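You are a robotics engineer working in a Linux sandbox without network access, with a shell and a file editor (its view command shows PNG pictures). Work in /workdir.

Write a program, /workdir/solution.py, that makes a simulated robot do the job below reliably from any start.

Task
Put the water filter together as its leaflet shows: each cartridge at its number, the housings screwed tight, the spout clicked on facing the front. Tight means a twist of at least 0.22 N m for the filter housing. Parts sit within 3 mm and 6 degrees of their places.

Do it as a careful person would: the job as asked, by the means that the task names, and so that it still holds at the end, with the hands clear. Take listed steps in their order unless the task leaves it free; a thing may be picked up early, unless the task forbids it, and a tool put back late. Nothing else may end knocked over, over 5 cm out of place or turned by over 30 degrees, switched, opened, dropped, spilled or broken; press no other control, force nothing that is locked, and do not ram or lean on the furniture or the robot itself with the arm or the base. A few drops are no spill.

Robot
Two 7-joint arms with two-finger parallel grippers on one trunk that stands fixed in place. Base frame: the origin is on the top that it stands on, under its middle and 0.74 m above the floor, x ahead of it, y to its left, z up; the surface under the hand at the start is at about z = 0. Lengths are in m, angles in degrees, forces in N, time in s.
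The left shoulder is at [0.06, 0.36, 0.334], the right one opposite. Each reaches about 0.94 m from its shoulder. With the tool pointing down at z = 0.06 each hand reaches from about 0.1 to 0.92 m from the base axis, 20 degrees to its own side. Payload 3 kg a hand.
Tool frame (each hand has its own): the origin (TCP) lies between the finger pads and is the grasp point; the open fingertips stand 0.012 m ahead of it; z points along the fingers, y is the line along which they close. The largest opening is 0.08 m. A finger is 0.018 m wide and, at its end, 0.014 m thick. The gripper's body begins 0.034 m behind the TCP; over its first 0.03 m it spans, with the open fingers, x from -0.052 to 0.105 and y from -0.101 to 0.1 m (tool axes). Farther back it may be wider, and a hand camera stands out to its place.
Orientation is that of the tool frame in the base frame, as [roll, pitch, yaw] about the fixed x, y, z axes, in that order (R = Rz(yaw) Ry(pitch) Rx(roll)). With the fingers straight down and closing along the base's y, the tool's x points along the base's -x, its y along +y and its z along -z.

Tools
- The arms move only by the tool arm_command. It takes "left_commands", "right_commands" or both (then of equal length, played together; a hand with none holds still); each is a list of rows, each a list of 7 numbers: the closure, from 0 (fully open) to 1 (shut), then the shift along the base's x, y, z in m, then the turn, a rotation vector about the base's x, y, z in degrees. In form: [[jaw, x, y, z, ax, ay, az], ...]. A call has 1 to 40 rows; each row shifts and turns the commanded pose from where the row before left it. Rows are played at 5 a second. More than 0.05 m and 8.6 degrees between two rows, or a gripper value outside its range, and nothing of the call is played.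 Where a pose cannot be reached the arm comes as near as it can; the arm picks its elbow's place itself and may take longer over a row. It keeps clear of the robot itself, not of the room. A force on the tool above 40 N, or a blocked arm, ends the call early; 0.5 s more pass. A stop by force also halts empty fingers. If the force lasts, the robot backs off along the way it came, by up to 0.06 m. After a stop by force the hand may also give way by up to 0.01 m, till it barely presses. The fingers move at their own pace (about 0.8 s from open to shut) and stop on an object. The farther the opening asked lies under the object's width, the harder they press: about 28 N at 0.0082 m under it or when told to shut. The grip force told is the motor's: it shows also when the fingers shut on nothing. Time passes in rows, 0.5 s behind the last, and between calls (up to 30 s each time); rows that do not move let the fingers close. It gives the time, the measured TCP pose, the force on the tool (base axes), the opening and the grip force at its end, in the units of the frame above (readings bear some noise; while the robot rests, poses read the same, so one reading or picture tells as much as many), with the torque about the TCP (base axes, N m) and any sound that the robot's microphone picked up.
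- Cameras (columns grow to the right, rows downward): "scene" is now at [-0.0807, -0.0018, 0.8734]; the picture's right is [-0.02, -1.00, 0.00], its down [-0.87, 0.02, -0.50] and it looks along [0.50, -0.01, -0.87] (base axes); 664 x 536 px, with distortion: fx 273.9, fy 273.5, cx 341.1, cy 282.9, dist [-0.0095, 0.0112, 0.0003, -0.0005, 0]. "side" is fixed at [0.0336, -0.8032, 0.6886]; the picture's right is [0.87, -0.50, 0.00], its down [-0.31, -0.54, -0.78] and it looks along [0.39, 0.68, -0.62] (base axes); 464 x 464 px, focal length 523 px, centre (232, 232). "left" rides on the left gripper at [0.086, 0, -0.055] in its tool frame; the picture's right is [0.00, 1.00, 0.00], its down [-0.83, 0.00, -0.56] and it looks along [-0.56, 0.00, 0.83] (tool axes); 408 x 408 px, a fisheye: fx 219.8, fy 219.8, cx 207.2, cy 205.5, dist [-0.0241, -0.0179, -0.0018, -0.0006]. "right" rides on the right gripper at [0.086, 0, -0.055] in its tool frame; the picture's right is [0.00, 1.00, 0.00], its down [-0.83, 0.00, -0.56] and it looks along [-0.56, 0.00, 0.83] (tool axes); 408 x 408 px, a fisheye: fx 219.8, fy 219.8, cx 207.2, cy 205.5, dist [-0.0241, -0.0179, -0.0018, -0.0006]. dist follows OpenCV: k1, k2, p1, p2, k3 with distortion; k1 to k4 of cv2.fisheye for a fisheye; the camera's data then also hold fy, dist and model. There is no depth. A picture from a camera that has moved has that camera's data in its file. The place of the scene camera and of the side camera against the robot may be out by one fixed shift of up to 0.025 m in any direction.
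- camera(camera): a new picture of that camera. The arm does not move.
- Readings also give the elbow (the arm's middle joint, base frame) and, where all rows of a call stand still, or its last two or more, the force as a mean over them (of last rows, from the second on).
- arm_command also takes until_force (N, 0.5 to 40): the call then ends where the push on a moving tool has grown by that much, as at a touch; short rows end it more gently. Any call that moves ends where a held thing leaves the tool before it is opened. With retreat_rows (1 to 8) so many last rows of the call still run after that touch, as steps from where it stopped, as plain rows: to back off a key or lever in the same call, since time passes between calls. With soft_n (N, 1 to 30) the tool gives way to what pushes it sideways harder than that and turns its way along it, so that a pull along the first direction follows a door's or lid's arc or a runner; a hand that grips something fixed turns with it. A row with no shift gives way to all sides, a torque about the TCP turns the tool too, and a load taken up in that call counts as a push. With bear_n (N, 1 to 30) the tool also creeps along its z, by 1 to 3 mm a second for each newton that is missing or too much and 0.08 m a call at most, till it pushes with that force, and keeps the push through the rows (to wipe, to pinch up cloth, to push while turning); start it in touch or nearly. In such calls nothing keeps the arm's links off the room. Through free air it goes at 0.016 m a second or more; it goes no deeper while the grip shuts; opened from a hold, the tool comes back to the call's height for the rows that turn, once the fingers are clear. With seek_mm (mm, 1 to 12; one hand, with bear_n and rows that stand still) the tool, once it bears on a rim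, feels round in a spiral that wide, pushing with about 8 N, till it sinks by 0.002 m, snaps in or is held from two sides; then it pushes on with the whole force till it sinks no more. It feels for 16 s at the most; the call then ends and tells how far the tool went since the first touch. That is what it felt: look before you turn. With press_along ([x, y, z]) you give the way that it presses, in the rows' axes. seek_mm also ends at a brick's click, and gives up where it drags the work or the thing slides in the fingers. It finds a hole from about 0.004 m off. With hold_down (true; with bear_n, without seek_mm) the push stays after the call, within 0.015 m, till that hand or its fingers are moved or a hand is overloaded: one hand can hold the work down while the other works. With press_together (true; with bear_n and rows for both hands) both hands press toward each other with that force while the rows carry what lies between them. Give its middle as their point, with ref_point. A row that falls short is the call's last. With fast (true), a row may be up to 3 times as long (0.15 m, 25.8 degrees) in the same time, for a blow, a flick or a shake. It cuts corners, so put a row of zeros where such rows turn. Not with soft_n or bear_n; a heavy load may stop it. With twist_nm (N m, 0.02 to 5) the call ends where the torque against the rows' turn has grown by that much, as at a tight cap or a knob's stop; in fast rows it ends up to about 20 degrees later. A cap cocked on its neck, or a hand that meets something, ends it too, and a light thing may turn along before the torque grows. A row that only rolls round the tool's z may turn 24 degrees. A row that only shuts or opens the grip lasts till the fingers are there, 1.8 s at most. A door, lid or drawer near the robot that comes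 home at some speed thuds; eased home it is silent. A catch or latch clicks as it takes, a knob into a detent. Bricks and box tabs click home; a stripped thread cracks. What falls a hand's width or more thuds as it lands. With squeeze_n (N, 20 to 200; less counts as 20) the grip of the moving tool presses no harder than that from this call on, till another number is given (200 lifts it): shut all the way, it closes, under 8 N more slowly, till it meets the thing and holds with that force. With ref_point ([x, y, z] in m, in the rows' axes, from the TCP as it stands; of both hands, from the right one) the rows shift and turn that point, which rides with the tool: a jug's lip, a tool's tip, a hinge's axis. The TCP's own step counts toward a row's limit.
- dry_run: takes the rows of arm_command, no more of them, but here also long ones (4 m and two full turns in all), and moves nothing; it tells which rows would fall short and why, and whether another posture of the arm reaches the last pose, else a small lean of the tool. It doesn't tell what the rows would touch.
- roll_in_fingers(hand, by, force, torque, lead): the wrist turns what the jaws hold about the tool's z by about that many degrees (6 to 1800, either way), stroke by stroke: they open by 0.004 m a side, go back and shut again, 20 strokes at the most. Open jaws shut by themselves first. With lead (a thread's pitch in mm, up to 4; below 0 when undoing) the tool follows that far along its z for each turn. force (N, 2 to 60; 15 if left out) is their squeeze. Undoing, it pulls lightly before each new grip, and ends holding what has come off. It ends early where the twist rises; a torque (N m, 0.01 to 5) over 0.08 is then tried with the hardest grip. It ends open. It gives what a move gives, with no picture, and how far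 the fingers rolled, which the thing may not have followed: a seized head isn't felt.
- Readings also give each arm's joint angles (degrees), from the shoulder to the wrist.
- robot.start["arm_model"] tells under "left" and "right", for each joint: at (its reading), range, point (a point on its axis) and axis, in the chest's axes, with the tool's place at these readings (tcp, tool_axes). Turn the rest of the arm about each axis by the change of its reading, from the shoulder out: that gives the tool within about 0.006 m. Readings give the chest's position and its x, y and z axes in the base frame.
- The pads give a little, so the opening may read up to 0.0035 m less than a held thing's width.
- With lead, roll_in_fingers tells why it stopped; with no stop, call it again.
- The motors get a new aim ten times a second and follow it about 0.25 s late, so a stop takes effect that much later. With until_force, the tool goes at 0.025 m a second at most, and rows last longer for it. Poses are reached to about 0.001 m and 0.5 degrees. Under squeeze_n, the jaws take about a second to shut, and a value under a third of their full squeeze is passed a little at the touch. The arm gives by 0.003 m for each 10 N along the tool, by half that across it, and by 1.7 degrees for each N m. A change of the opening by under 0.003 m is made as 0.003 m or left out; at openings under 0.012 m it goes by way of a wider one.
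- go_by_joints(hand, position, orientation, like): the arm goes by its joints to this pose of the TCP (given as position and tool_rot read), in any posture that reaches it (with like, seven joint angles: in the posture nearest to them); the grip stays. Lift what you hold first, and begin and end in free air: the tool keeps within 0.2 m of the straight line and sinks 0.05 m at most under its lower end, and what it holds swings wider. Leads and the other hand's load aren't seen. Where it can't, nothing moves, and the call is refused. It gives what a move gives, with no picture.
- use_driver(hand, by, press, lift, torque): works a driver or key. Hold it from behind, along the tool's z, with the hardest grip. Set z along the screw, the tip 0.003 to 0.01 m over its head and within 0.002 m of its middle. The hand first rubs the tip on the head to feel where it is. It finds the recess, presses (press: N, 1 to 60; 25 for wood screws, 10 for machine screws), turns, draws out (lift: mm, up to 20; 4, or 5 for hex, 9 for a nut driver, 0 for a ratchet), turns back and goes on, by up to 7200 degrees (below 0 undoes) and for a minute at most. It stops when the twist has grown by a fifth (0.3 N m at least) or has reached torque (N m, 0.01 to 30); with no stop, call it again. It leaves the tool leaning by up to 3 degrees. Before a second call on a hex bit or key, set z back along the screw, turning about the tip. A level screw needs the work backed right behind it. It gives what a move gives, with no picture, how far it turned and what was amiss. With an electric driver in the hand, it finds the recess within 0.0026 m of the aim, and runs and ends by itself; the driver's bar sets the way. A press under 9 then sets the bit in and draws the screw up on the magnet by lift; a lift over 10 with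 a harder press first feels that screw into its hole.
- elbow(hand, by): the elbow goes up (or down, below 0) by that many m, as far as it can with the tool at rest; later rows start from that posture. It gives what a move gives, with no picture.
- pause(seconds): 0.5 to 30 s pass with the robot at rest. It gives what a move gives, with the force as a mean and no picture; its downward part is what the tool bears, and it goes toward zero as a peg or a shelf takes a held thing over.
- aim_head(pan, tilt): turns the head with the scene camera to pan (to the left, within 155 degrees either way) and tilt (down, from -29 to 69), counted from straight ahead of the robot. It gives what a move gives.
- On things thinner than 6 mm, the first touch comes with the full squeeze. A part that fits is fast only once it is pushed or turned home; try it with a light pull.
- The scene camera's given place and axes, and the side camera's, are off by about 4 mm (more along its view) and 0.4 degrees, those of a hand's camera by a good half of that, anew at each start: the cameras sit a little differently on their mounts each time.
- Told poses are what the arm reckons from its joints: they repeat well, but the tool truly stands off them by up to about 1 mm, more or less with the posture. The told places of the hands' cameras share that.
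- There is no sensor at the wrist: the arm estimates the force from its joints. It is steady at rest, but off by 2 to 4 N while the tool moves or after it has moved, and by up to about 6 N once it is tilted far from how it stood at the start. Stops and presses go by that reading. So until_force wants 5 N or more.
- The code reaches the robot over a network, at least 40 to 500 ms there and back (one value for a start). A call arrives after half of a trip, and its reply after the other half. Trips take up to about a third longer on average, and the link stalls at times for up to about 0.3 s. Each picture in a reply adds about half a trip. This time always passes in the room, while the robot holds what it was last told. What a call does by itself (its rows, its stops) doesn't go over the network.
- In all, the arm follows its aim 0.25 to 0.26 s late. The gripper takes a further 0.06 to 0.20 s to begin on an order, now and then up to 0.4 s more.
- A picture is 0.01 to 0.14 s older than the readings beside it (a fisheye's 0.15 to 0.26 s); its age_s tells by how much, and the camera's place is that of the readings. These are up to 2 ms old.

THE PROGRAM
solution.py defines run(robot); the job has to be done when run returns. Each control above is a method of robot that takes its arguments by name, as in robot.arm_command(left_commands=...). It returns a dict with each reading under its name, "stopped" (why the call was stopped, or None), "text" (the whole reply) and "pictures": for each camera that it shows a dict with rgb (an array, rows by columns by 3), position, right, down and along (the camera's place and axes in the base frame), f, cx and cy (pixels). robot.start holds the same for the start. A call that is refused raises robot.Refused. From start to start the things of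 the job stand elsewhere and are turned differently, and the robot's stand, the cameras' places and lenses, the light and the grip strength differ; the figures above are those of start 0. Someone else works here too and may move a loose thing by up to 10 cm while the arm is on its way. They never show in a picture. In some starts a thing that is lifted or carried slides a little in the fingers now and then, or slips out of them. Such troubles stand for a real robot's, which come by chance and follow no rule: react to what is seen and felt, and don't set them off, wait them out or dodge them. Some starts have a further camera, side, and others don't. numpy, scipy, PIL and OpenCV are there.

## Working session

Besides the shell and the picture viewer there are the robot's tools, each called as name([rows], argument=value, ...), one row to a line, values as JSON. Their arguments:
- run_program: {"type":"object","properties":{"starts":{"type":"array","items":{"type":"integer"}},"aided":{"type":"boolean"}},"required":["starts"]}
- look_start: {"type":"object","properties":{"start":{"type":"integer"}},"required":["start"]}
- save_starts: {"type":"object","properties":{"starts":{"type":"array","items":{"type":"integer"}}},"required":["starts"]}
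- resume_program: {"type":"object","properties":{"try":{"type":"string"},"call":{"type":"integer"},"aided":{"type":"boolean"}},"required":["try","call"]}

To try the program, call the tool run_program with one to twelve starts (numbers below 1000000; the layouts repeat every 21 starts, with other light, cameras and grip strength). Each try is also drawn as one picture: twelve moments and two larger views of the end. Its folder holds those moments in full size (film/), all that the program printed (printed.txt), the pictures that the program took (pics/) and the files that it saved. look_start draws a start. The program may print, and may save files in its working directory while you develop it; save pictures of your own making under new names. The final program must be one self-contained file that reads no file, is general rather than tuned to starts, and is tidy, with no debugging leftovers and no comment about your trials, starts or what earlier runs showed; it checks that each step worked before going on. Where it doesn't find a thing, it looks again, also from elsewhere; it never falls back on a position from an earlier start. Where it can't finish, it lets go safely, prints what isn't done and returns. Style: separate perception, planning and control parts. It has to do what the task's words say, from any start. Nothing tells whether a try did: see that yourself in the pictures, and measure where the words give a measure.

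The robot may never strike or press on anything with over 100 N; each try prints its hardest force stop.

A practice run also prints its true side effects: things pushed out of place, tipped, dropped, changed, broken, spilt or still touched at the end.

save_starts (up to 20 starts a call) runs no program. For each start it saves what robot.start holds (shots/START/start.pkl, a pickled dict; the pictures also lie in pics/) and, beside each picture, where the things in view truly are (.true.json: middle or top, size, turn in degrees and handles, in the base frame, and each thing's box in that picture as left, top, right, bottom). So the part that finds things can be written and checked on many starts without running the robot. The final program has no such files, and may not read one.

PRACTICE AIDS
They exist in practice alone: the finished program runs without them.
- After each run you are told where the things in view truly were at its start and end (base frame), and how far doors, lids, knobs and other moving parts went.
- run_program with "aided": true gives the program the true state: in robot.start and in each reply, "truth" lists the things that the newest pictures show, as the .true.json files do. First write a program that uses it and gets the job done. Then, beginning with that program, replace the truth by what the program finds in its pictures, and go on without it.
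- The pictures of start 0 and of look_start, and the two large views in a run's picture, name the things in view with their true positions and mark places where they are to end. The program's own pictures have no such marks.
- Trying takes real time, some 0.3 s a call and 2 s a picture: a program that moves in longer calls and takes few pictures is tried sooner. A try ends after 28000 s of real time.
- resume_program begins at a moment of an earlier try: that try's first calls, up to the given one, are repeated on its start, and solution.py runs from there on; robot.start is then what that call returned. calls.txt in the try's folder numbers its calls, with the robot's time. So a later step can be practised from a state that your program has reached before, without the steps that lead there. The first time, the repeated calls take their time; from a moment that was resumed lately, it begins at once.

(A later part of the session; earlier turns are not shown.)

```bash
cd /workdir && for f in dev/offline.py dev/e15.py dev/p1.py dev/p2.py dev/truthlib.py dev/e14.py dev/e13.py dev/e5.py dev/e4.py dev/e6.py last.sh; do echo "#### $f"; cat $f; done; ls runs
```

```text
#### dev/offline.py
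import pickle,sys,time,glob,os
sys.path.insert(0,'/workdir'); sys.path.insert(0,'/workdir/dev')
from util_truth import truth
for f in sorted(glob.glob('/workdir/src/[a-z]_*.py')): exec(compile(open(f).read(),f,'exec'))
exec(open('/workdir/dev/truthlib.py').read())
np.set_printoptions(precision=3,suppress=True,linewidth=170)
def all_balls(start,reading,hand):
    out=[]
    for h in HANDS:
        arm=Arm(h,start); m,r=arm.placed_balls(reading[h+'_joint angles'],np.zeros((0,4)))
        out.append(np.c_[m[0],r])
        T=frame(reading[h+'_position'],Rotation.from_euler('xyz',reading[h+'_tool_rot'],degrees=True).as_matrix())
        b=np.vstack([HAND_BALLS,finger_balls(reading[h+'_finger_gap'])]); out.append(np.c_[carry(T,b[:,:3]),b[:,3]])
        out.append(STAND_BALLS+(*arm.shoulder[:2],0,0))
    return np.vstack(out+[POST_BALLS])
def load_run(path):
    D=pickle.load(open(path+'/shots.pkl','rb')); things=true_things(D['truth']); cams={}
    for s in D['shots']:
        cam=cams.setdefault(s['hand'],Camera(s['picture']))
        s['view']=View(s['picture'],cam,all_balls(D['start'],s['reading'],s['hand']),[t for t in things if t.kind in (BASE,LEAFLET)] if s['tag']!='survey' else [])
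    return D['shots'],things,cams
def draw(view,things,others=(),scale=3,box=None,raw=None):
    im=(np.clip(view.rgb*100,0,255)).astype(np.uint8) if raw is None else raw.copy(); im[~view.open]//=2
    im=cv2.resize(im,None,fx=scale,fy=scale,interpolation=cv2.INTER_CUBIC)
    for t in things:
        p=visible_edges(t,view,[o for o in others if o is not t and o.kind is not t.kind or length(o.middle-t.middle)>0.02])[0]
        if len(p):
            for q in (view.project(p)+0.5)*scale-0.5: cv2.circle(im,(int(round(q[0]*4)),int(round(q[1]*4))),4,(255,255,0),-1,cv2.LINE_AA,2)
    if box is not None:
        c=(view.project(box[0])*scale).astype(int); h=box[1]*scale; im=np.pad(im,((h,h),(h,h),(0,0))); c=np.clip(c,0,408*scale); im=im[c[1]:c[1]+2*h,c[0]:c[0]+2*h]
    return np.ascontiguousarray(im)
import vis
def residuals(thing,views,others,reach=2.5):
    """per edge-sample residual in mm (outward positive) using groups"""
    out=[]
    for v in views:
        points,tangents,outward,tones=visible_edges(thing,v,others)
        if not len(points): continue
        pixels=v.project(points); sl=np.stack([v.project(points+1e-5*a)-pixels for a in np.eye(3)],-1)/1e-5
        n=unit(np.einsum("npx,nx->np",sl,tangents))[:,::-1]*(1,-1); pulls=np.einsum("np,npx->nx",n,sl); sg=np.sign(np.sum(pulls*outward,1,keepdims=True)); n=n*sg; pulls=pulls*sg
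        o,c=edge_offsets(v,pixels,n,tones,reach)
        out.append(np.c_[o/np.sum(pulls*outward,1)*1e3,c,o])
    return np.vstack(out) if out else np.zeros((0,3))
def with_edges(kind,edges):
    k=copy.copy(kind); k.edges=edges; return k
#### dev/e15.py
import pickle, time, builtins
_log = open('log.txt', 'w')
def print(*a, **k): builtins.print(*a, file=_log, flush=True)
np.set_printoptions(precision=4, suppress=True, linewidth=170)
def run(robot):
    link = Link(robot); H = {n: Hand(n, link) for n in HANDS}; L, R = H['left'], H['right']
    shots = []; seen = {}
    def note(items):
        for t in items or []: seen[(t['name'], tuple(t['centre']))] = t
    note(robot.start['truth'])
    def snap(h, tag):
        rep = robot.camera(camera=h.name); note(rep.get('truth'))
        shots.append(dict(hand=h.name, tag=tag, picture=rep['pictures'][h.name], truth=rep.get('truth'), reading={k: v for k, v in link.reading.items() if k not in ('pictures', 'truth', 'arm_model')}))
    things = true_things(robot.start['truth'])
    def space(h, c=1.0): return Workspace(h.name, {n: H[n].arm for n in HANDS}, {n: H[n].joints for n in HANDS}, things, c)
    def travel(h, q, c=1.0):
        path = space(h, c).route(q, finger_balls(h.gap))
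        if path is None: print('no route', h.name, q.round()); return False
        try:
            for v in path: h.hop(v)
        except Setback as e: print(e); return False
        print('   travel', h.name, len(path), 'off', np.abs(h.joints - q).max().round(1), 't', link.reading['time_s'])
        return True
    def posture(h, pose): return h.arm.solve(pose, READY)[0][0]
    try:
        for h in (L, R): h.glide(shift(0, 0, max(0, 0.38 - h.pose[2, 3])) @ h.pose, ROW_SHIFT)
        def sp(y): return shift(0.46, y, 0.36) @ pointing_down(0, 22)
        for h, y in ((R, -0.42), (L, 0.42)): travel(h, posture(h, sp(y))); snap(h, 'survey')
        park = {h: h.joints for h in (L, R)}
        for h, s in ((L, 1), (R, -1)):
            travel(h, posture(h, sp(0.13 * s))); snap(h, 'survey')
            things = true_things(list(seen.values()))
            base = [t for t in things if t.kind is BASE][0]
            for at, yaw in zip(NECKS[::s], (-70 * s, 0, 70 * s)):
                goal = base.pose @ shift(*at, 0.18) @ pointing_down(yaw, 0)
                opts = space(h).workable([Reach(Grip(np.eye(4), 0.08, 0, 0), goal, 0.01 * Z, 0.01 * Z, 0)])
                if opts and travel(h, opts[0].joints): snap(h, 'base')
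                else: print('no base view', h.name, yaw)
            parts = [t for t in things if t.kind not in (BASE, LEAFLET, REST) and (t.middle[1] > base.middle[1]) == (s > 0) and t.kind is not SPOUT]
            if s < 0: parts += [t for t in things if t.kind is SPOUT]
            rng = np.random.default_rng(int(robot.start['pictures']['left']['f'] * 1000))
            for part in parts:
                if part.kind in (RING, CAP, HOUSING) and part.lean < 45 and rng.random() < 0.6: continue
                grips = upright_grips(part.kind) if part.lean < 45 else [Grip(inverse(part.pose) @ shift(part.middle + 0.02 * Z) @ pointing_down(y, t), 0.07, 0.05, abs(t)) for y in range(0, 360, 30) for t in (0, 30)]
                t0 = time.process_time()
                opts = space(h).workable(pick_reaches(part, grips, 0.15))
                print(h.name, part.kind.name, part.middle, len(opts), 'cpu', round(time.process_time() - t0, 1))
                if not opts: continue
                o = opts[0]; h.open_to(o.grip.opening)
                if not travel(h, o.joints): continue
                snap(h, 'hover ' + part.kind.name)
                near = shift(back_way(o.tool, 0.04)) @ o.tool
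                print('   can', h.can_reach(near, o.tool), 'tilt', angle_between(-o.tool[:3, 2], Z).round())
                try: h.glide(near)
                except Setback as e: print(e)
                errs = [step_between(h.pose, near)]
                for k in range(2): h.play([0.8 * errs[-1]]); errs.append(step_between(h.pose, near))
                for e in errs: print('      ', (e * [1e3, 1e3, 1e3, 1, 1, 1]).round(2))
                snap(h, 'near ' + part.kind.name)
                h.glide(o.hover)
            travel(h, park[h])
    finally:
        pickle.dump(dict(start={k: v for k, v in robot.start.items() if k != 'pictures'}, shots=shots, truth=list(seen.values())), open('shots.pkl', 'wb'))
#### dev/p1.py
exec(open('/workdir/dev/offline.py').read())
ims=[]
for r in sys.argv[1:]:
    S,things,cams=load_run(r); V=[s['view'] for s in S if s['tag']=='survey']
    sw=Sweep(V); known=[]; t0=time.time(); line=[]
    for kind in [BASE,LEAFLET,REST]+[HOUSING]*4+[CAP]*4+[RING]*4+CARTRIDGES[1:]+CARTRIDGES[:1]+[SPOUT]:
        t1=time.time(); t=sw.find(kind,known)
        if t is None: line.append(kind.name+' none'); continue
        tr=min((x for x in things if x.kind is kind),key=lambda x:length(x.middle-t.middle))
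        sup=fit(t,V,known,ON_TABLE,0.001)[1]
        line.append('%s %.1f %s c%.2f e%.2f'%(kind.name,length(tr.middle-t.middle)*1e3,'' if abs(t.lean-tr.lean)<20 else 'LEAN',colour_score(t,V,known)[0],sup))
        known.append(t)
        if kind is BASE:
            for h in HANDS: known[0],_=fit(known[0],[s['view'] for s in S if s['hand']==h and s['tag'] in('base','survey')],[],ON_TABLE,0.008,camera=cams[h])
            sw=Sweep(V)
    print(r,round(time.time()-t0,1),' | '.join(line))
    ims+=[draw(v,known,known,2)[:560] for v in V[2:]]
vis.sheet(ims[:4],'v/a.png',cols=2,scale=1)
#### dev/p2.py
exec(open('/workdir/dev/offline.py').read())
ims=[]
for r in sys.argv[1:]:
    S,things,cams=load_run(r); V=[s['view'] for s in S if s['tag']=='survey']
    sw=Sweep(V); known=[]; line=[]
    for kind in [BASE,LEAFLET,REST]+[HOUSING]*3+[CAP]*3+[RING]*3+CARTRIDGES[1:]+CARTRIDGES[:1]+[SPOUT]:
        t=sw.find(kind,known); known.append(t)
        if kind is BASE:
            for h in HANDS: known[0],_=fit(known[0],[s['view'] for s in S if s['hand']==h and s['tag'] in('base','survey')],[],ON_TABLE,0.008,camera=cams[h])
            sw=Sweep(V)
    LEAST_MERIT=0.0
    def mer(t,V,k): return 0 if t is None else merit(t,fit(t,V,k,ON_TABLE,0.001)[1],V,k)
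    print(r,'true/false',[(t.kind.name,round(mer(t,V,[o for o in known if o is not t]),2),round(mer(sw.find(t.kind,known),V,known),2)) for t in known[-4:]])
    for s in S:
        if s['tag'][:4] not in('hove','near'): continue
        T=frame(s['reading'][s['hand']+'_position'],Rotation.from_euler('xyz',s['reading'][s['hand']+'_tool_rot'],degrees=True).as_matrix())
        ax=lambda t:length(np.cross(t.middle-T[:3,3],T[:3,2]))
        k=min((t for t in known if t.kind.name==s['tag'].split(' ',1)[1]),key=ax); oth=[t for t in known if t is not k]
        tr=min((x for x in things if x.kind is k.kind),key=lambda x:length(x.middle-k.middle))
        t0=time.time(); t=Sweep([s['view']],k.middle,0.12).find(k.kind,oth); dt=time.time()-t0
        if t is None: print('  ',s['tag'],'none'); continue
        print('  ',s['tag'].ljust(18),'vs truth',((t.middle-tr.middle)*1e3).round(1),'vs survey',((t.middle-k.middle)*1e3).round(1),'ang %.1f'%angle_between(t.pose[:3,0 if t.lean<45 else 2],k.pose[:3,0 if t.lean<45 else 2]),'merit %.2f c %.2f'%(mer(t,[s['view']],oth),colour_score(t,[s['view']],oth)[0]),'%.1fs'%dt)
        if s['tag'][:4]=='near': ims.append(cv2.resize(draw(s['view'],[t],oth,3,(t.middle,100)),(380,380),interpolation=cv2.INTER_AREA))
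    LEAST_MERIT=0.15
vis.sheet(ims[:16],'v/a.png',cols=4,scale=1)
#### dev/truthlib.py
def true_things(items):
    out=[]
    for t in items:
        n=t['name']; c=np.array(t['centre'],float); yaw=t['yaw']; tilt=t['tilt']
        if 'base' in n: th=Thing(BASE,shift(c[0],c[1],0)@turn(Z,yaw+90)@shift(0,0.0152,0))
        elif 'leaflet' in n: th=Thing(LEAFLET,shift(c[0],c[1],0)@turn(Z,yaw+90)@shift(-0.0965,0,0))
        elif 'rest' in n: th=Thing(REST,shift(c[0],c[1],0)@turn(Z,yaw+90))
        elif 'spout' in n:
            if tilt<45: th=Thing(SPOUT,shift(c)@turn(Z,yaw+90)@shift(0.0245,0,-0.0315))
            else: th=Thing(SPOUT,shift(c)@turn(Z,yaw+LYING_SPOUT[0])@turn(X,LYING_SPOUT[1]*tilt)@shift(0.0245,0,-0.0315))
        else:
            k={'sealing':RING,'sediment':CARTRIDGES[0],'carbon':CARTRIDGES[1],'block':CARTRIDGES[2],'end':CAP,'filter':HOUSING}[n.split()[0]]
            th=Thing(k,shift(c)@(turn(Z,yaw+LYING_TURN)@turn(X,tilt) if tilt>45 else np.eye(4))@shift(0,0,-k.height/2))
        th.item=t; out.append(th)
    return out
LYING_TURN=90; LYING_SPOUT=(60,1)
#### dev/e14.py
def run(robot):
    b = Bot(robot); L = 'left'
    b.move('right', [0.45, -0.40, 0.30], down(0), quiet=True)
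    rings = [(0.368, 0.168), (0.44, 0.164), (0.512, 0.159)]
    NY = [0.0105, -0.0795, -0.1695]
    for i, (x, y) in enumerate(rings):
        print('--- ring', i)
        sec = np.array([x, y - 0.0232, 0.0205]); R0 = down(0)
        tcp = sec - R0[:, 2] * 0.0098
        b.move(L, tcp + [0, 0, 0.12], down(-20 if i == 0 else 0), jaw=J(0.014), quiet=True)
        if i == 0: tcp = np.array([x, y, 0.0303]) + rz(-20) @ [0, 0.0232, 0]; b.move(L, tcp + [0, 0, 0.12], quiet=True)
        b.move(L, tcp - R0[:, 2] * 0.012, fine=1, quiet=True)
        b.move(L, tcp, step=0.005, fine=2, quiet=True)
        b.grip(L, 1.0, squeeze_n=20)
        b.rel(L, [0, 0, 0.12], step=0.02, quiet=True)
        s = 1 if i == 0 else -1
        R1 = rx(10 * s) @ down(0)
        def at(r, z): return np.array([0.37, NY[i] + s * r, z]) - R1[:, 2] * 0.0098
        b.move(L, at(0.023, 0.14), R1, quiet=True)
        b.move(L, at(0.023, 0.067), fine=2, quiet=True)
        b.grip(L, J(0.0095))
        b.rel(L, [0, 0, 0.05], step=0.02, quiet=True); b.cam(L); b.show('ring', [0.37, NY[i]])
        if b.T('ring', [0.37, NY[i]])[0]['tilt'] < 6: continue
        yaw = [0, 70, 0][i]
        b.move(L, [0.37, NY[i], 0.11], down(yaw), jaw=J(0.0435 if i < 2 else 0.036), quiet=True)
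        b.move(L, [0.37, NY[i], 0.075], fine=2)
        j = J(0.0435)
        if i < 2:
            for k in range(4):
                sg = (-1) ** k
                rep = b.cmd(L, [[j, 0, 0, -0.001, 0, 0, sg * (4 if k == 0 else 8)]] * 5, until_force=20); b.st(L)
                b.cam(L); b.show('ring', [0.37, NY[i]])
        else:
            b.move(L, [0.37, NY[i], 0.066], step=0.002, until_force=6); b.cam(L); b.show('ring', [0.37, NY[i]])
            b.grip(L, J(0.046)); b.cam(L); b.show('ring', [0.37, NY[i]])
            b.move(L, [0.37, NY[i], 0.056], step=0.002, until_force=10); b.cam(L); b.show('ring', [0.37, NY[i]])
        b.move(L, [0.37, NY[i], 0.13], step=0.02, quiet=True); b.cam(L); b.show('ring', [0.37, NY[i]])
#### dev/e13.py
def run(robot):
    b = Bot(robot); L = 'left'
    rng = np.random.default_rng(int(robot.start['pictures']['left']['f'] * 1000))
    b.move('right', [0.45, -0.40, 0.30], down(0), quiet=True)
    rings = [(0.368, 0.168), (0.44, 0.164), (0.512, 0.159)]
    NY = [0.0105, -0.0795, -0.1695]
    for i, (x, y) in enumerate(rings):
        pre, hook, pull = VARIANTS[(i + rng.integers(0, 1)) % len(VARIANTS)]
        print('--- ring', i, pre, hook, pull)
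        # gripped at +y; the outer finger is on +y; rx(-a) lowers +y
        sec = np.array([x, y + 0.0232, 0.0205]); R0 = rx(-pre) @ down(0)
        tcp = sec - R0[:, 2] * 0.0098
        b.move(L, tcp + [0, 0, 0.12], R0, jaw=J(0.014), quiet=True)
        b.move(L, tcp - R0[:, 2] * 0.012, fine=2, quiet=True)
        b.move(L, tcp, step=0.005, fine=2, quiet=True)
        b.grip(L, 1.0, squeeze_n=20)
        b.rel(L, [0, 0, 0.12], step=0.02, quiet=True); b.cam(L); b.show('ring', [x, y])
        t = b.T('ring', [x, y])[0]
        if t['centre'][2] < 0.1: continue
        R1 = rx(hook - pre) @ down(0)
        def at(r, z): return np.array([0.37, NY[i] + r, z]) - R1[:, 2] * 0.0098
        low = 0.0545 + max(0.0022 * np.cos(np.radians(hook - pre)) + 0.004 * np.sin(np.radians(hook - pre)), 0)
        r0 = 0.0235 - (0.002 if hook else 0)
        b.move(L, at(r0, 0.14), R1, quiet=True)
        b.move(L, at(r0, 0.075), fine=3, quiet=True)
        b.move(L, at(r0, low + 0.0045), step=0.004, quiet=True)
        b.move(L, at(0.0235 + pull, low + 0.0005), step=0.002, fine=1); b.cam(L); b.show('ring', [0.37, NY[i]])
        b.grip(L, J(0.0095)); b.cam(L); b.show('ring', [0.37, NY[i]])
        b.rel(L, [0, 0, 0.07], step=0.02, quiet=True); b.cam(L); b.show('ring', [0.37, NY[i]])
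VARIANTS = [(0, 0, 0.0005), (0, 10, 0.001), (20, 10, 0.001)]
#### dev/e5.py
def run(robot):
    b = Bot(robot); L = 'left'; R = 'right'
    NY = [0.0105, -0.0795, -0.1695]
    for y in (NY[2], NY[0]):
        b.move(L, [0.37, y, 0.12], down(0), jaw=J(0.043), quiet=True)
        b.move(L, [0.37, y, 0.078], fine=3, step=0.02)
        b.move(L, [0.37, y, 0.0545], step=0.002, until_force=8)
        b.move(L, [0.37, y, 0.12], quiet=True); b.cam(L); b.show('ring', [0.37, y])
    for i, n in enumerate(('sediment', 'carbon', 'block')):
        x, y, _ = b.T(n)[0]['centre'] if b.T(n) else {'sediment': (0.362, 0.307, 0), 'carbon': (0.291, 0.143, 0), 'block': (0.492, 0.348, 0)}[n]
        print('---', n)
        b.move(L, [*b.pose(L)[0][:2], 0.25], jaw=J(0.06), quiet=True)
        b.move(L, [x, y, 0.25], quiet=True)
        b.move(L, [x, y, 0.13], quiet=True)
        b.move(L, [x, y, 0.082], step=0.02, fine=2)
        b.grip(L, 1.0, squeeze_n=30)
        b.move(L, [x, y, 0.25], quiet=True); b.cam(L); b.show(n)
        off = np.array(b.T(n)[0]['centre']) - b.pose(L)[0]; print(off)
        e = [0, 0.0015, 0.003][i]
        b.move(L, [0.37 - off[0] + e, NY[i] - off[1], 0.25], quiet=True)
        b.move(L, [0.37 - off[0] + e, NY[i] - off[1], 0.15], fine=3); b.cam(L); b.show(n)
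        for k in range(8):
            if b.rel(L, [0, 0, -0.004], step=0.002, until_force=10)['stopped']: break
        b.cam(L); b.show(n)
        b.cmd(L, [[1, 0, 0, 0, 0, 0, 0]] * 5, bear_n=15, seek_mm=4); b.st(L)
        b.grip(L, J(0.06)); b.cam(L); b.show(n)
#### dev/e4.py
def run(robot):
    b = Bot(robot); L = 'left'
    print(robot.dry_run(left_commands=[[0, -0.4, 0.1, -0.25, 0, 0, 0]]))
    print(robot.dry_run(left_commands=[[0, -0.1, 0.0, -0.2, 0, 0, 0]]))
    b.move('right', [0.37, -0.25, 0.30], down(90, -10))
    b.move('right', [0.37, -0.20, 0.14], down(90, -10))
    b.move(L, [0.45, 0.164, 0.25], down(0), jaw=1.0)
    b.move(L, [0.40, 0.035, 0.07], down(0))
    b.move(L, [0.40, 0.035, 0.03], until_force=5, step=0.005)
    b.move(L, [0.40, 0.035, 0.10])
    rings = [(0.368, 0.168), (0.44, 0.164), (0.512, 0.159)]
    for i, (x, y) in enumerate(rings):
        b.move(L, [x, y + 0.0225, 0.15], down(0), jaw=J(0.014), quiet=True)
        b.move(L, [x, y + 0.0225, 0.04], fine=3)
        b.move(L, [x, y + 0.0225, 0.0305], step=0.005, fine=2)
        b.grip(L, 1.0, squeeze_n=20)
        b.rel(L, [0, 0, 0.12], step=0.02); b.cam(L); b.show('ring', [x, y])
        c = np.array(b.T('ring', [x, y])[0]['centre']); off = c - b.pose(L)[0]
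        neck = np.array([0.37, 0.01 - 0.09 * i])
        if i == 1: b.move('right', [0.37, -0.25, 0.25], quiet=True); b.move('right', [0.37, -0.4, 0.25], quiet=True)
        b.move(L, [*(neck - off[:2]), 0.15], quiet=True)
        b.move(L, [*(neck - off[:2]), 0.0735], fine=3); b.cam(L); b.show('ring', neck)
        if i == 0: b.cam('right')
        b.grip(L, J(0.014)); b.cam(L); b.show('ring', neck)
        b.rel(L, [0, 0, 0.07], quiet=True); b.cam(L); b.show('ring', neck)
        if i == 0: b.cam('right')
#### dev/e6.py
def run(robot):
    b = Bot(robot); L = 'left'; R = 'right'
    NY = [0.0115, -0.0785, -0.1685]
    for y, w in ((NY[2], 0.044), (NY[0], 0.047)):
        b.move(L, [0.37, y, 0.12], down(0), jaw=J(w), quiet=True)
        b.move(L, [0.37, y, 0.076], fine=3, step=0.02); b.cam(L); b.show('ring', [0.37, y])
        for k in range(10):
            rep = b.rel(L, [0, 0, -0.002], step=0.001)
            if rep['stopped'] or rep['left_ft_force'][2] > 25 or b.pose(L)[0][2] < 0.056: break
        b.cam(L); b.show('ring', [0.37, y])
        b.move(L, [0.37, y, 0.11], quiet=True); b.cam(L); b.show('ring', [0.37, y])
#### last.sh
ls -d /workdir/runs/*/ | sort | tail -${1:-1}
003_start2
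004_start0
005_start0
006_start0
007_start0
008_start0
009_start0
010_start0
011_start0
012_start0
013_start11
013_start3
014_start0
014_start11
014_start14
014_start9
015_start10
015_start14
015_start18
015_start6
016_start0
017_start0
018_start0
018_start21
019_start0
019_start42
020_start22
020_start23
020_start24
020_start27
```

View /workdir/start0/pics/000_scene.png

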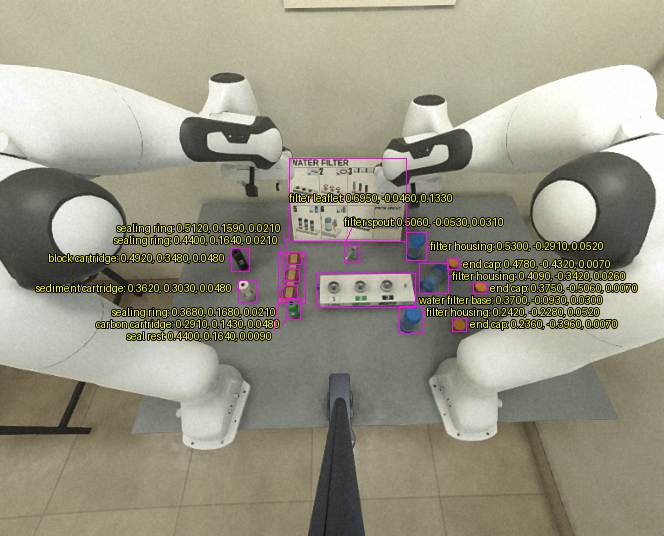

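```bash
cd /workdir && for f in dev/e7.py dev/e8.py dev/e9.py; do echo "#### $f"; cat $f; done; ls runs/010_start0 runs/011_start0 runs/012_start0; grep -il "click\|sound\|heard" runs/*/printed.txt runs/*/log.txt runs/*/calls.txt 2>/dev/null
```

```text
#### dev/e7.py
def run(robot):
    b = Bot(robot); L = 'left'; R = 'right'
    NY = [0.0115, -0.0785, -0.1685]
    b.move(L, [0.37, -0.168, 0.25], down(0), quiet=True)
    b.move(L, [0.37, 0.25, 0.25], quiet=True)
    b.move(L, [0.37, 0.14, 0.20], down(-90, -35), jaw=0, quiet=True)
    b.move(R, [0.37, -0.4, 0.25], down(0), jaw=J(0.06), quiet=True)
    x, y = 0.375, -0.506
    b.move(R, [x, y, 0.04], quiet=True); b.move(R, [x, y, 0.0145], step=0.005, quiet=True)
    b.grip(R, 1.0, squeeze_n=25); b.move(R, [x, y, 0.25], quiet=True)
    b.move(R, [0.3695, NY[1], 0.25], quiet=True); b.move(R, [0.3695, NY[1], 0.155], fine=2, quiet=True)
    b.move(R, [0.3695, NY[1], 0.139], step=0.002, quiet=True)
    b.grip(R, 0); b.rel(R, [0, 0, 0.1], quiet=True)
    x, y = 0.53, -0.291
    b.move(R, [x, y, 0.25], jaw=0, quiet=True)
    b.move(R, [x, y, 0.14], quiet=True); b.cam(R)
    b.move(R, [x, y, 0.09], step=0.02, fine=2)
    b.grip(R, 1.0, squeeze_n=200)
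    b.move(R, [x, y, 0.29], quiet=True); b.cam(R); b.show('housing', [x, y])
    off = np.array(b.T('housing', [x, y])[0]['centre']) - b.pose(R)[0]; print(off)
    b.move(R, [0.37 - off[0], NY[1] - off[1], 0.29], quiet=True); b.cam(L)
    b.move(R, [0.37 - off[0], NY[1] - off[1], 0.24], fine=3); b.cam(R); b.cam(L); b.show('housing', [0.37, NY[1]])
    for k in range(12):
        rep = b.rel(R, [0, 0, -0.01], step=0.002, until_force=8, quiet=k < 8)
        if rep['stopped']: break
    b.st(R); b.cam(R); b.cam(L); b.show('housing', [0.37, NY[1]])
    for k in range(4):
        rep = b.take(robot.roll_in_fingers(hand=R, by=180, force=20, torque=0.3, lead=3), show=k == 0); b.sync(R); b.st(R)
        b.cam(R); b.show('housing', [0.37, NY[1]]); b.show('base')
#### dev/e8.py
def run(robot):
    b = Bot(robot); L = 'left'; R = 'right'
    NY = [0.0115, -0.0785, -0.1685]
    p0 = b.pose(R)[0]
    b.move(R, R=down(90), turn=8.5, quiet=True)
    done = False
    for k in range(4):
        b.grip(R, 1.0, squeeze_n=200)
        for j in range(4):
            rep = b.cmd(R, [[1, 0, 0, -0.003 * 15 / 360, 0, 0, -15]] * 3, twist_nm=0.45); b.st(R)
            if rep['stopped']: done = True; break
        b.cam(R); b.show('housing', [0.37, NY[1]]); b.show('base')
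        if done: break
        b.grip(R, J(0.066))
        b.cmd(R, [[J(0.066), 0, 0, 0, 0, 0, 22.5]] * 8)
    for j in range(6):
        rep = b.cmd(R, [[1, 0, 0, 0, 0, 0, -2]] * 2 + [[1, 0, 0, 0, 0, 0, 0]] * 2); b.st(R); b.show('base')
        if abs(rep['right_moment'][2]) > 0.9: break
    b.cam(R); b.show('housing', [0.37, NY[1]]); b.show('base')
    b.grip(R, J(0.066)); b.cam(R); b.show('housing', [0.37, NY[1]]); b.show('base'); b.show('ring')
    b.rel(R, [0, 0, 0.1], quiet=True)
    b.move(R, [0.4, -0.2, 0.25], down(0), quiet=True)
    b.move(L, [0.42, 0.14, 0.25], down(-90, -35), quiet=True)
    # spout: fingers close across the tube
    ax = np.array([0.5258, -0.0674])
    b.move(R, [*ax, 0.25], down(-36), jaw=J(0.05), quiet=True)
    b.move(R, [*ax, 0.10], quiet=True); b.cam(R)
    b.move(R, [*ax, 0.05], step=0.01, fine=2); b.cam(R)
    b.grip(R, 1.0); b.move(R, [*ax, 0.25], quiet=True); b.cam(R); b.show('spout')
    b.move(R, [0.40, -0.05, 0.27], down(90), quiet=True); b.move(L, [0.40, 0.10, 0.25], quiet=True); b.cam(L)
    b.move(R, [0.40, -0.05, 0.27], down(0), quiet=True); b.cam(L)
    b.move(R, [0.40, -0.07, 0.27], rx(50) @ down(0), quiet=True); b.cam(L); b.show('spout')
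#### dev/e9.py
np.set_printoptions(precision=3,suppress=True,linewidth=160)
def run(robot):
    b = Bot(robot); L = 'left'; R = 'right'
    A = {h: Arm(h, robot.start) for h in (L, R)}
    def Q(h): return np.array(b.last[h + '_joint angles'])
    def go(h, q):
        T = A[h].fk(q)[0]; t0 = b.last['time_s']; q0 = Q(h)
        try:
            rep = b.take(robot.go_by_joints(hand=h, position=T[:3, 3].tolist(), orientation=Rot.from_matrix(T[:3, :3]).as_euler('xyz', degrees=True).tolist(), like=[float(v) for v in q]))
            b.sync(h)
            print('go', h, np.array(q), '->', Q(h), 'dq max', np.abs(q - q0).max().round(), 'dt', round(rep['time_s'] - t0, 2), 'err', (b.pose(h)[0] - T[:3, 3]) * 1000)
            return True
        except robot.Refused as e:
            print('refused', h, np.array(q), e); return False
    def solve(h, p, Rm, seed):
        q, ok = A[h].ik(H(p, Rm), seed); 
        if not ok[0]: print('no ik', p)
        return q[0]
    def cart(h, p, Rm=None):
        q0 = Q(h); T0 = A[h].fk(q0)[0]; Rm = T0[:3, :3] if Rm is None else Rm
        q = q0
        for s in np.linspace(0, 1, 11)[1:]:
            w = Rot.from_matrix(Rm @ T0[:3, :3].T).as_rotvec()
            q = A[h].ik(H(T0[:3, 3] * (1 - s) + s * np.array(p), Rot.from_rotvec(w * s).as_matrix() @ T0[:3, :3]), q)[0][0]
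        rep = b.move(h, p, Rm, quiet=True); print('cart', p, 'pred', q, 'got', Q(h), 'pos', b.pose(h)[0])
    def dry(h, d):
        print('dry', d, robot.dry_run(**{h + '_commands': [[0, *d, 0, 0, 0]]})['text'])
    for h in (L, R): b.move(h, [*b.pose(h)[0][:2], 0.40], quiet=True)
    go(L, solve(L, [0.40, 0.30, 0.35], down(0, 30), Q(L))); print(b.last['text']); b.cam(L)
    go(R, solve(R, [0.40, -0.30, 0.35], down(0, 30), Q(R))); b.cam(R); b.cam('scene')
    go(R, solve(R, [0.25, -0.15, 0.30], down(90, 0), Q(R))); b.cam(R)
    go(R, solve(R, [0.25, -0.10, 0.30], down(160, 0), Q(R))); b.cam(R)
    cart(R, [0.25, -0.10, 0.2]); cart(R, [0.4, -0.25, 0.2]); cart(R, [0.4, -0.25, 0.2], down(0, 0));  cart(R, [0.4, -0.25, 0.2], down(0, 35)); cart(R, [0.35, -0.35, 0.3], down(0, 0))
    cap = min(b.T('cap'), key=lambda t: np.hypot(t['centre'][0] - 0.06, t['centre'][1] + 0.36))['centre']; print(cap)
    rng = np.random.default_rng(0)
    az = np.degrees(np.arctan2(cap[1] + 0.36, cap[0] - 0.06))
    for tilt in (0, 20, 35):
        for flip in (0, 180):
            Rm = down(az + flip, tilt if flip == 0 else -tilt)
            q, ok = A[R].ik(H([cap[0], cap[1], 0.015], Rm), rng.uniform(A[R].low, A[R].high, (300, 7)))
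            q = q[ok]
            if not len(q): print('none', tilt, flip); continue
            m = np.minimum(q - A[R].low, A[R].high - q).min(1); q = q[np.argmax(m)]
            print('tilt', tilt, flip, 'grasp q', q, m.max())
            # path out along a slanted line
            T = A[R].fk(q)[0]; d = np.array([np.cos(np.radians(az)), np.sin(np.radians(az)), 0]) * 0.06 + [0, 0, 0.13]
            for s in np.linspace(0, 1, 8): qq = A[R].ik(H(T[:3, 3] + s * d, Rm), q if s == 0 else qq)[0][0]
            if go(R, qq):
                b.cam(R); b.cam('scene')
                for f in (0.5, 0.9): dry(R, (-d * f).tolist())
runs/010_start0:
calls.txt
film
film.png
log.txt
pics
printed.txt
solution.py

runs/011_start0:
calls.txt
film
film.png
log.txt
pics
printed.txt
solution.py

runs/012_start0:
calls.txt
film
film.png
log.txt
pics
printed.txt
solution.py
```

```bash
cd /workdir && for r in 010 011 012; do echo "## $r"; cut -c1-260 runs/${r}_start0/printed.txt | head -50; done
```

```text
## 010
Traceback (most recent call last):
  File "solution.py", line 81, in run
    b.move(R, [x, y, 0.0145], step=0.005, fine=2)
    ~~~~~~^^^^^^^^^^^^^^^^^^^^^^^^^^^^^^^^^^^^^^^
  File "solution.py", line 54, in move
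    rep = s.cmd(h, [[s.jaw[h], *(e * 0.7), *(w * 0.5)]])
  File "solution.py", line 34, in cmd
    rep = s.take(s.r.arm_command(**{h + '_commands': rows}, **k), show)
                 ~~~~~~~~~~~~~~~^^^^^^^^^^^^^^^^^^^^^^^^^^^^^^^^
Refused: row 1 steps farther than a row can; nothing moved
## 011
## 012
```

```bash
cd /workdir && for r in 010 011 012; do echo "## $r"; cut -c1-330 runs/${r}_start0/log.txt | grep -v "^ *$" | tail -32; done
```

```text
## 010
 r [0.375, -0.5064, 0.0147] [179.9, 0.0, -179.7] F [-1.3, -0.4, 1.1] M [0.04, -0.16, -0.1] gap 0.06 0.1 t 225.4
grip r [0.375, -0.5064, 0.0147] [179.9, 0.0, -179.7] F [-1.4, -0.4, 1.0] M [0.05, -0.15, -0.1] gap 0.0388 25.2 t 227.1
   truth [('end cap', [0.375, -0.505, 0.243], 13.0, 0, [0.236, 0.25])]
[ 7.0e-04 -1.0e-04 -6.9e-03]
 r [0.3696, -0.0785, 0.1532] [-180.0, 0.0, -179.9] F [-1.4, 0.2, -0.7] M [0.08, 0.0, 0.02] gap 0.0388 24.1 t 236.2
   truth [('end cap', [0.37, -0.078, 0.146], 13.0, 0, [0.139, 0.153])]
 r [0.3691, -0.0787, 0.15] [-180.0, 0.0, -179.9] F [-2.4, 0.1, 0.9] M [-0.01, -0.1, 0.03] gap 0.0388 25.1 t 237.7
 r [0.369, -0.0786, 0.1477] [-180.0, 0.0, -179.9] F [-1.7, -0.4, 1.3] M [0.06, -0.08, 0.0] gap 0.0388 24.8 t 239.2
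 r [0.369, -0.0785, 0.1444] [-180.0, 0.0, -179.9] F [-1.2, -0.7, 1.3] M [0.05, -0.03, 0.01] gap 0.0388 24.6 t 240.4
 r [0.3689, -0.0784, 0.1415] [-180.0, 0.0, 180.0] F [-0.5, 0.6, 1.8] M [-0.07, 0.13, 0.0] gap 0.0388 24.1 t 241.7
 r [0.3691, -0.0782, 0.1406] [-179.9, -0.1, -179.9] F [-2.4, -0.7, 7.6] M [-0.11, 0.07, 0.05] gap 0.0388 24.9 t 242.9
 r [0.3697, -0.0777, 0.1404] [179.9, 0.2, -179.9] F [-2.6, -1.8, 15.2] M [0.1, 0.06, 0.03] gap 0.0388 24.6 t 244.2
 r [0.3703, -0.0775, 0.1397] [180.0, 0.2, -179.9] F [-3.9, -1.6, 20.5] M [-0.14, 0.12, 0.0] gap 0.0388 24.9 t 245.4
 r [0.3705, -0.0773, 0.1394] [-179.8, 0.3, -179.9] F [-5.0, -4.1, 29.1] M [-0.3, 0.12, -0.08] gap 0.0388 24.5 t 246.7
   truth [('end cap', [0.371, -0.077, 0.132], 12.0, 1, [0.125, 0.14])]
grip r [0.3707, -0.0773, 0.1395] [-179.8, 0.2, -179.9] F [0.3, 1.2, 0.0] M [-0.1, 0.09, 0.01] gap 0.0597 0.0 t 249.3
   truth [('end cap', [0.37, -0.078, 0.132], 13.0, 0, [0.125, 0.139])]
   truth [('carbon ca', [0.37, -0.078, 0.086], -48.0, 0, [0.038, 0.133])]
  >>  {'right hand out of reach, approached as far as the arm can': "row 7 (row 7: the arm would meet the robot's body; short by 0.031 m and 6.0 degrees)"}
  >>  {'right hand out of reach, approached as far as the arm can': 'row 1 (row 1: joint 2, 4 at its end (1 is at the shoulder); short by 0.038 m and 0.0 degrees)'}
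  >>  {'right hand out of reach, approached as far as the arm can': "row 1 (row 1: the arm would meet the robot's body; short by 0.005 m and 0.0 degrees)"}
  >>  {'right hand out of reach, approached as far as the arm can': "row 1 (row 1: the arm would meet the robot's body; short by 0.005 m and 0.0 degrees)"}
## 011
left_joint angles: [75.5, -28.3, -49.8, 167.5, 33.0, 17.7, -93.8]
left_elbow: [0.0951, 0.475, 0.6381]
right_position: [0.3694, -0.0779, 0.1406]
right_tool_rot: [179.9, 0.2, 179.8]
right_ft_force: [-1.2, 0.4, 0.6]
right_mean force: [-1.23, -0.01, 0.57]
right_moment: [-0.07, -0.04, -0.14]
right_finger_gap: 0.066
right_grip_force: 0.1
right_joint angles: [6.8, -0.5, 35.7, 153.1, 0.5, 27.0, 42.2]
right_elbow: [0.1179, -0.3051, 0.6511]
chest position: [-0.0001, 0.0001, 0.3339]
chest axes: [[1.0, 0.0, 0.0], [0.0, 1.0, 0.0], [0.0, 0.0, 1.0]]
head pan, tilt: [-1.3, 60.3]
stops so far: 2, the hardest at 73 N
fingers rolled: 180.0
strokes: 2
 r [0.3694, -0.0779, 0.1406] [179.9, 0.2, 179.8] F [-1.2, 0.4, 0.6] M [-0.07, -0.04, -0.14] gap 0.066 0.1 t 291.1
   truth [('filter ho', [0.37, -0.079, 0.103], 85.0, 0, [0.051, 0.155])]
   truth [('water fil', [0.37, -0.094, 0.03], -90.0, 0, [0.0, 0.06])]
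  >>  {'fingers rolled': 180.0, 'strokes': 2}
 r [0.3693, -0.0781, 0.139] [179.7, 0.5, 179.9] F [-1.8, 0.3, -0.1] M [-0.04, -0.14, 0.0] gap 0.0658 0.1 t 308.2
   truth [('filter ho', [0.37, -0.079, 0.101], -95.0, 0, [0.049, 0.153])]
   truth [('water fil', [0.37, -0.094, 0.03], -90.0, 0, [0.0, 0.06])]
  >>  {'fingers rolled': 180.0, 'strokes': 2}
 r [0.3693, -0.0791, 0.137] [179.9, 0.8, 179.6] F [-1.6, -0.1, 0.5] M [-0.07, -0.14, -0.03] gap 0.0658 0.0 t 325.3
   truth [('filter ho', [0.37, -0.079, 0.1], 85.0, 0, [0.048, 0.152])]
   truth [('water fil', [0.37, -0.094, 0.03], -90.0, 0, [0.0, 0.06])]
  >>  {'fingers rolled': 180.0, 'strokes': 2}
 r [0.3701, -0.0783, 0.1366] [-179.8, 0.9, 179.6] F [-1.0, 0.7, 0.3] M [-0.07, -0.08, -0.01] gap 0.0658 0.1 t 342.1
   truth [('filter ho', [0.37, -0.079, 0.098], -96.0, 0, [0.046, 0.15])]
   truth [('water fil', [0.37, -0.094, 0.03], -90.0, 0, [0.0, 0.06])]
## 012
 r [0.3694, -0.0789, 0.134] [180.0, -0.2, 134.7] F [-3.8, 0.7, 0.8] M [-0.1, -0.2, 0.0] gap 0.0517 27.9 t 364.4
 r [0.369, -0.0792, 0.1335] [-179.9, -0.2, 90.4] F [-3.9, -3.4, 0.6] M [0.2, -0.04, 0.31] gap 0.0517 27.8 t 365.6
   truth [('filter ho', [0.369, -0.079, 0.095], -97.0, 0, [0.043, 0.147])]
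   truth [('water fil', [0.369, -0.094, 0.03], -90.0, 0, [0.0, 0.06])]
grip r [0.369, -0.0792, 0.1335] [-179.9, -0.1, 90.4] F [0.1, 1.0, 0.6] M [-0.08, -0.01, 0.11] gap 0.0656 0.1 t 367.3
grip r [0.3691, -0.0786, 0.1343] [-180.0, -0.1, -89.7] F [-6.2, -1.1, 3.8] M [0.17, 0.15, 0.1] gap 0.0517 27.6 t 371.4
  >> stopped in row 2 (right hand): the torque grew by the amount asked; the commanded pose is now the measured one {}
 r [0.3695, -0.0783, 0.1345] [180.0, 0.1, -95.1] F [-0.2, 2.2, 0.7] M [-0.35, -0.56, -0.43] gap 0.0519 28.0 t 372.4
   truth [('filter ho', [0.369, -0.079, 0.095], -99.0, 0, [0.043, 0.147])]
   truth [('water fil', [0.369, -0.094, 0.03], -90.0, 0, [0.0, 0.06])]
 r [0.3696, -0.0782, 0.1344] [-179.9, 0.0, -97.1] F [0.2, 1.4, -0.1] M [-0.15, -0.75, 0.55] gap 0.0519 28.2 t 374.2
   truth [('water fil', [0.369, -0.094, 0.03], -90.0, 0, [0.0, 0.06])]
 r [0.3695, -0.0785, 0.1346] [-179.9, -0.1, -101.1] F [0.3, 0.7, 0.6] M [-0.03, 0.36, 0.89] gap 0.052 27.9 t 375.7
   truth [('water fil', [0.369, -0.094, 0.03], -90.0, 0, [0.0, 0.06])]
 r [0.3696, -0.0784, 0.1347] [-179.9, -0.1, -105.5] F [-1.3, -0.4, 0.3] M [-0.17, -0.67, 0.37] gap 0.0519 27.8 t 377.2
   truth [('water fil', [0.369, -0.094, 0.03], -90.0, 0, [0.0, 0.06])]
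 r [0.3698, -0.0777, 0.1349] [-180.0, 0.0, -109.7] F [1.7, 2.7, 1.5] M [0.15, 0.25, 0.48] gap 0.0513 27.5 t 378.7
   truth [('water fil', [0.369, -0.094, 0.03], -90.0, 0, [0.0, 0.06])]
 r [0.37, -0.0772, 0.1349] [-179.9, 0.1, -112.9] F [3.1, 1.1, 2.3] M [0.39, 0.48, 0.83] gap 0.0512 26.4 t 380.2
   truth [('water fil', [0.369, -0.094, 0.03], -90.0, 0, [0.0, 0.06])]
 r [0.3697, -0.0781, 0.1349] [-180.0, 0.1, -117.0] F [2.5, 2.5, 0.7] M [-0.41, -0.58, 0.3] gap 0.0517 27.7 t 381.7
   truth [('water fil', [0.369, -0.094, 0.03], -90.0, 0, [0.0, 0.06])]
   truth [('filter ho', [0.369, -0.079, 0.095], -101.0, 0, [0.043, 0.147])]
   truth [('water fil', [0.369, -0.094, 0.03], -90.0, 0, [0.0, 0.06])]
grip r [0.3691, -0.0785, 0.1341] [-179.9, 0.1, -118.2] F [0.0, 0.8, 0.7] M [-0.14, 0.14, -0.14] gap 0.0656 0.1 t 383.0
   truth [('filter ho', [0.369, -0.079, 0.095], -101.0, 0, [0.043, 0.147])]
   truth [('water fil', [0.369, -0.094, 0.03], -90.0, 0, [0.0, 0.06])]
   truth [('sealing r', [0.368, 0.011, 0.049], -93.0, 18, [0.036, 0.062]), ('sealing r', [0.369, -0.079, 0.04], -77.0, 0, [0.038, 0.043]), ('sealing r', [0.368, -0.17, 0.05], -96.0, 21, [0.034, 0.066])]
 r [0.5257, -0.0677, 0.0507] [-180.0, -0.1, 144.8] F [-1.6, 0.4, 1.2] M [-0.01, -0.15, 0.02] gap 0.0496 0.1 t 394.9
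grip r [0.5257, -0.0677, 0.0507] [-180.0, -0.1, 144.8] F [-1.6, 0.5, 1.2] M [0.03, -0.2, -0.03] gap 0.0219 27.8 t 396.4
   truth [('filter sp', [0.505, -0.052, 0.231], -126.0, 0, [0.2, 0.263])]
   truth [('filter sp', [0.376, -0.056, 0.258], -91.0, 50, [0.226, 0.29])]
```

```bash
cd /workdir && for r in 019_start0 019_start42; do echo "## $r"; cut -c1-200 runs/$r/log.txt | grep -v "^ *$" | sed -e 's/M \[[^]]*\]//' -e "s/('sealing r', //" | head -44; done
```

```text
## 019_start0
--- ring 0
grip l [0.3759, 0.1897, 0.0308] [179.8, 0.2, 160.1] F [0.2, 0.7, 1.2]  gap 0.0053 16.8 t 10.3
grip l [0.3706, 0.031, 0.0765] [169.9, -0.1, 179.9] F [-0.3, 0.5, 1.4]  gap 0.0102 0.1 t 17.8
   truth [[0.37, 0.011, 0.049], -73.0, 17, [0.039, 0.06])]
 l [0.3706, 0.0112, 0.0749] [-179.9, 0.1, -180.0] F [-0.6, -0.3, 1.3]  gap 0.0432 0.0 t 23.0
 l [0.3701, 0.0105, 0.0709] [180.0, 0.1, -160.1] F [-0.1, 0.1, 3.2]  gap 0.0433 0.7 t 24.7
   truth [[0.37, 0.011, 0.049], -73.0, 16, [0.038, 0.06])]
 l [0.3704, 0.0108, 0.0653] [179.9, -0.1, 159.8] F [0.7, 0.2, -0.3]  gap 0.0432 0.0 t 26.7
   truth [[0.37, 0.012, 0.048], -72.0, 15, [0.036, 0.06])]
 l [0.3701, 0.0113, 0.06] [179.8, -0.4, -159.7] F [-0.1, 2.4, 1.6]  gap 0.0437 0.8 t 28.6
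   truth [[0.369, 0.012, 0.041], -68.0, 0, [0.038, 0.043])]
 l [0.3702, 0.0112, 0.0553] [-179.9, -0.3, 159.8] F [0.5, 2.3, 0.7]  gap 0.0437 1.0 t 30.6
   truth [[0.369, 0.012, 0.041], -69.0, 0, [0.038, 0.043])]
   truth [[0.369, 0.012, 0.041], -69.0, 0, [0.038, 0.043])]
--- ring 1
grip l [0.4399, 0.1407, 0.0307] [-179.9, -0.1, -179.8] F [0.0, -0.8, 0.8]  gap 0.0053 17.3 t 39.5
grip l [0.37, -0.101, 0.0767] [-170.0, -0.4, 180.0] F [0.0, -0.6, 0.6]  gap 0.0102 0.1 t 47.7
   truth [[0.371, -0.081, 0.051], -95.0, 25, [0.036, 0.067])]
 l [0.37, -0.0795, 0.0748] [179.8, 0.0, -110.0] F [-0.6, 0.3, 0.8]  gap 0.0432 0.1 t 53.5
 l [0.3698, -0.0796, 0.0699] [-179.9, -0.1, -89.9] F [0.2, -0.4, 1.2]  gap 0.0432 0.0 t 55.2
   truth [[0.37, -0.079, 0.048], -90.0, 18, [0.035, 0.062])]
 l [0.3698, -0.0795, 0.0651] [180.0, 0.0, -130.2] F [-0.5, 0.3, 0.9]  gap 0.0433 0.6 t 57.1
   truth [[0.369, -0.078, 0.041], -89.0, 0, [0.038, 0.043])]
 l [0.3695, -0.0795, 0.0604] [-179.7, -0.1, -89.8] F [0.3, 0.3, 0.0]  gap 0.0432 0.1 t 59.0
   truth [[0.369, -0.078, 0.041], -89.0, 0, [0.038, 0.043])]
 l [0.3696, -0.0795, 0.0552] [-179.9, 0.0, -130.1] F [-0.6, -0.3, 1.8]  gap 0.0433 0.7 t 60.9
   truth [[0.369, -0.077, 0.04], -89.0, 0, [0.038, 0.043])]
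   truth [[0.369, -0.077, 0.041], -89.0, 0, [0.038, 0.043])]
--- ring 2
grip l [0.5119, 0.136, 0.0305] [-180.0, 0.0, 180.0] F [-0.7, -0.7, 1.2]  gap 0.0053 16.4 t 70.4
grip l [0.3697, -0.1908, 0.0765] [-169.9, -0.1, -179.7] F [-0.4, 1.2, 0.3]  gap 0.0102 0.1 t 79.5
   truth [[0.369, -0.171, 0.051], -93.0, 24, [0.036, 0.066])]
 l [0.3697, -0.1696, 0.0746] [-180.0, 0.1, 179.8] F [0.0, 0.4, 0.5]  gap 0.0362 0.0 t 84.8
  >> stopped in row 4 (left hand): the force on the tool changed by as much as was asked; the commanded pose now lies on the row's line, as far along as the tool got {}
 l [0.3701, -0.1693, 0.0696] [179.9, 0.1, 179.8] F [-0.4, 0.8, 0.7]  gap 0.0362 0.1 t 86.5
   truth [[0.37, -0.169, 0.048], -94.0, 15, [0.038, 0.059])]
grip l [0.3702, -0.1692, 0.0695] [-180.0, 0.1, 179.8] F [-0.1, 0.9, 0.2]  gap 0.0462 0.0 t 87.8
   truth [[0.37, -0.169, 0.048], -94.0, 15, [0.038, 0.059])]
 l [0.3695, -0.1696, 0.0568] [-180.0, 0.1, 179.8] F [0.1, 0.0, 0.1]  gap 0.0462 0.1 t 90.1
   truth [[0.37, -0.167, 0.041], -94.0, 0, [0.038, 0.043])]
   truth [[0.37, -0.167, 0.041], -94.0, 0, [0.038, 0.043])]
## 019_start42
--- ring 0
grip l [0.3758, 0.19, 0.0306] [180.0, 0.1, 160.1] F [-0.4, 0.5, 3.8]  gap 0.0051 21.2 t 11.5
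grip l [0.3697, 0.0317, 0.0763] [170.0, 0.1, 179.9] F [1.0, 1.2, 0.8]  gap 0.0101 0.1 t 18.0
   truth [[0.37, 0.012, 0.041], -74.0, 0, [0.038, 0.043])]
--- ring 1
grip l [0.44, 0.14, 0.0304] [179.8, 0.2, -179.9] F [1.2, -1.3, 4.9]  gap 0.0051 20.2 t 25.7
grip l [0.3705, -0.1008, 0.0764] [-170.2, -0.1, 179.9] F [1.4, -0.9, 0.8]  gap 0.0101 0.1 t 33.0
   truth [[0.37, -0.08, 0.05], -96.0, 22, [0.036, 0.064])]
 l [0.3708, -0.0796, 0.0749] [179.6, -0.1, -110.0] F [0.6, -0.1, 0.2]  gap 0.0431 0.0 t 38.8
 l [0.3704, -0.0788, 0.0702] [179.6, -0.1, -89.8] F [0.0, -0.2, 2.0]  gap 0.0431 0.1 t 40.4
   truth [[0.37, -0.079, 0.05], -94.0, 21, [0.036, 0.063])]
  >> stopped in row 5 (left hand): the force on the tool changed by as much as was asked; the commanded pose now lies on the row's line, as far along as the tool got {}
 l [0.3644, -0.0866, 0.0706] [179.6, -0.5, -124.6] F [0.8, 0.2, 1.8]  gap 0.0431 0.1 t 42.2
   truth [[0.37, -0.079, 0.05], -94.0, 20, [0.037, 0.062])]
 l [0.3651, -0.0878, 0.067] [179.7, -0.6, -84.4] F [0.9, -2.9, 5.6]  gap 0.0431 0.4 t 43.9
   truth [[0.37, -0.079, 0.05], -94.0, 21, [0.038, 0.062])]
  >> stopped in row 3 (left hand): the force on the tool changed by as much as was asked; the commanded pose now lies on the row's line, as far along as the tool got {}
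 l [0.3655, -0.0842, 0.0669] [179.7, -0.3, -96.3] F [1.1, 0.7, 1.9]  gap 0.0429 0.0 t 45.2
   truth [[0.37, -0.079, 0.05], -94.0, 21, [0.038, 0.062])]
   truth [[0.37, -0.079, 0.05], -94.0, 21, [0.038, 0.062])]
--- ring 2
grip l [0.5116, 0.1357, 0.0306] [179.9, 0.1, -179.8] F [-0.7, 0.4, 3.8]  gap 0.0 14.9 t 55.2
grip l [0.3702, -0.191, 0.0768] [-169.9, 0.0, 179.8] F [1.0, 0.0, 1.2]  gap 0.0101 0.1 t 64.4
   truth [[0.37, -0.079, 0.05], -94.0, 21, [0.038, 0.062])]
 l [0.3697, -0.1697, 0.0745] [179.9, -0.2, -179.8] F [0.4, 0.6, 1.0]  gap 0.0359 0.0 t 68.8
 l [0.37, -0.1698, 0.0668] [179.9, -0.1, -179.8] F [1.0, 1.4, 3.7]  gap 0.0359 0.0 t 70.3
   truth [[0.37, -0.079, 0.05], -94.0, 21, [0.038, 0.062])]
grip l [0.3691, -0.1697, 0.0659] [180.0, -0.1, 179.9] F [-0.5, 0.2, 1.2]  gap 0.046 0.1 t 71.4
   truth [[0.37, -0.079, 0.05], -94.0, 21, [0.038, 0.062])]
 l [0.3693, -0.1703, 0.0555] [180.0, -0.1, 179.9] F [-0.2, 1.2, 1.2]  gap 0.046 0.1 t 73.2
   truth [[0.37, -0.079, 0.05], -94.0, 21, [0.038, 0.062])]
   truth [[0.37, -0.079, 0.05], -94.0, 21, [0.038, 0.062])]
```

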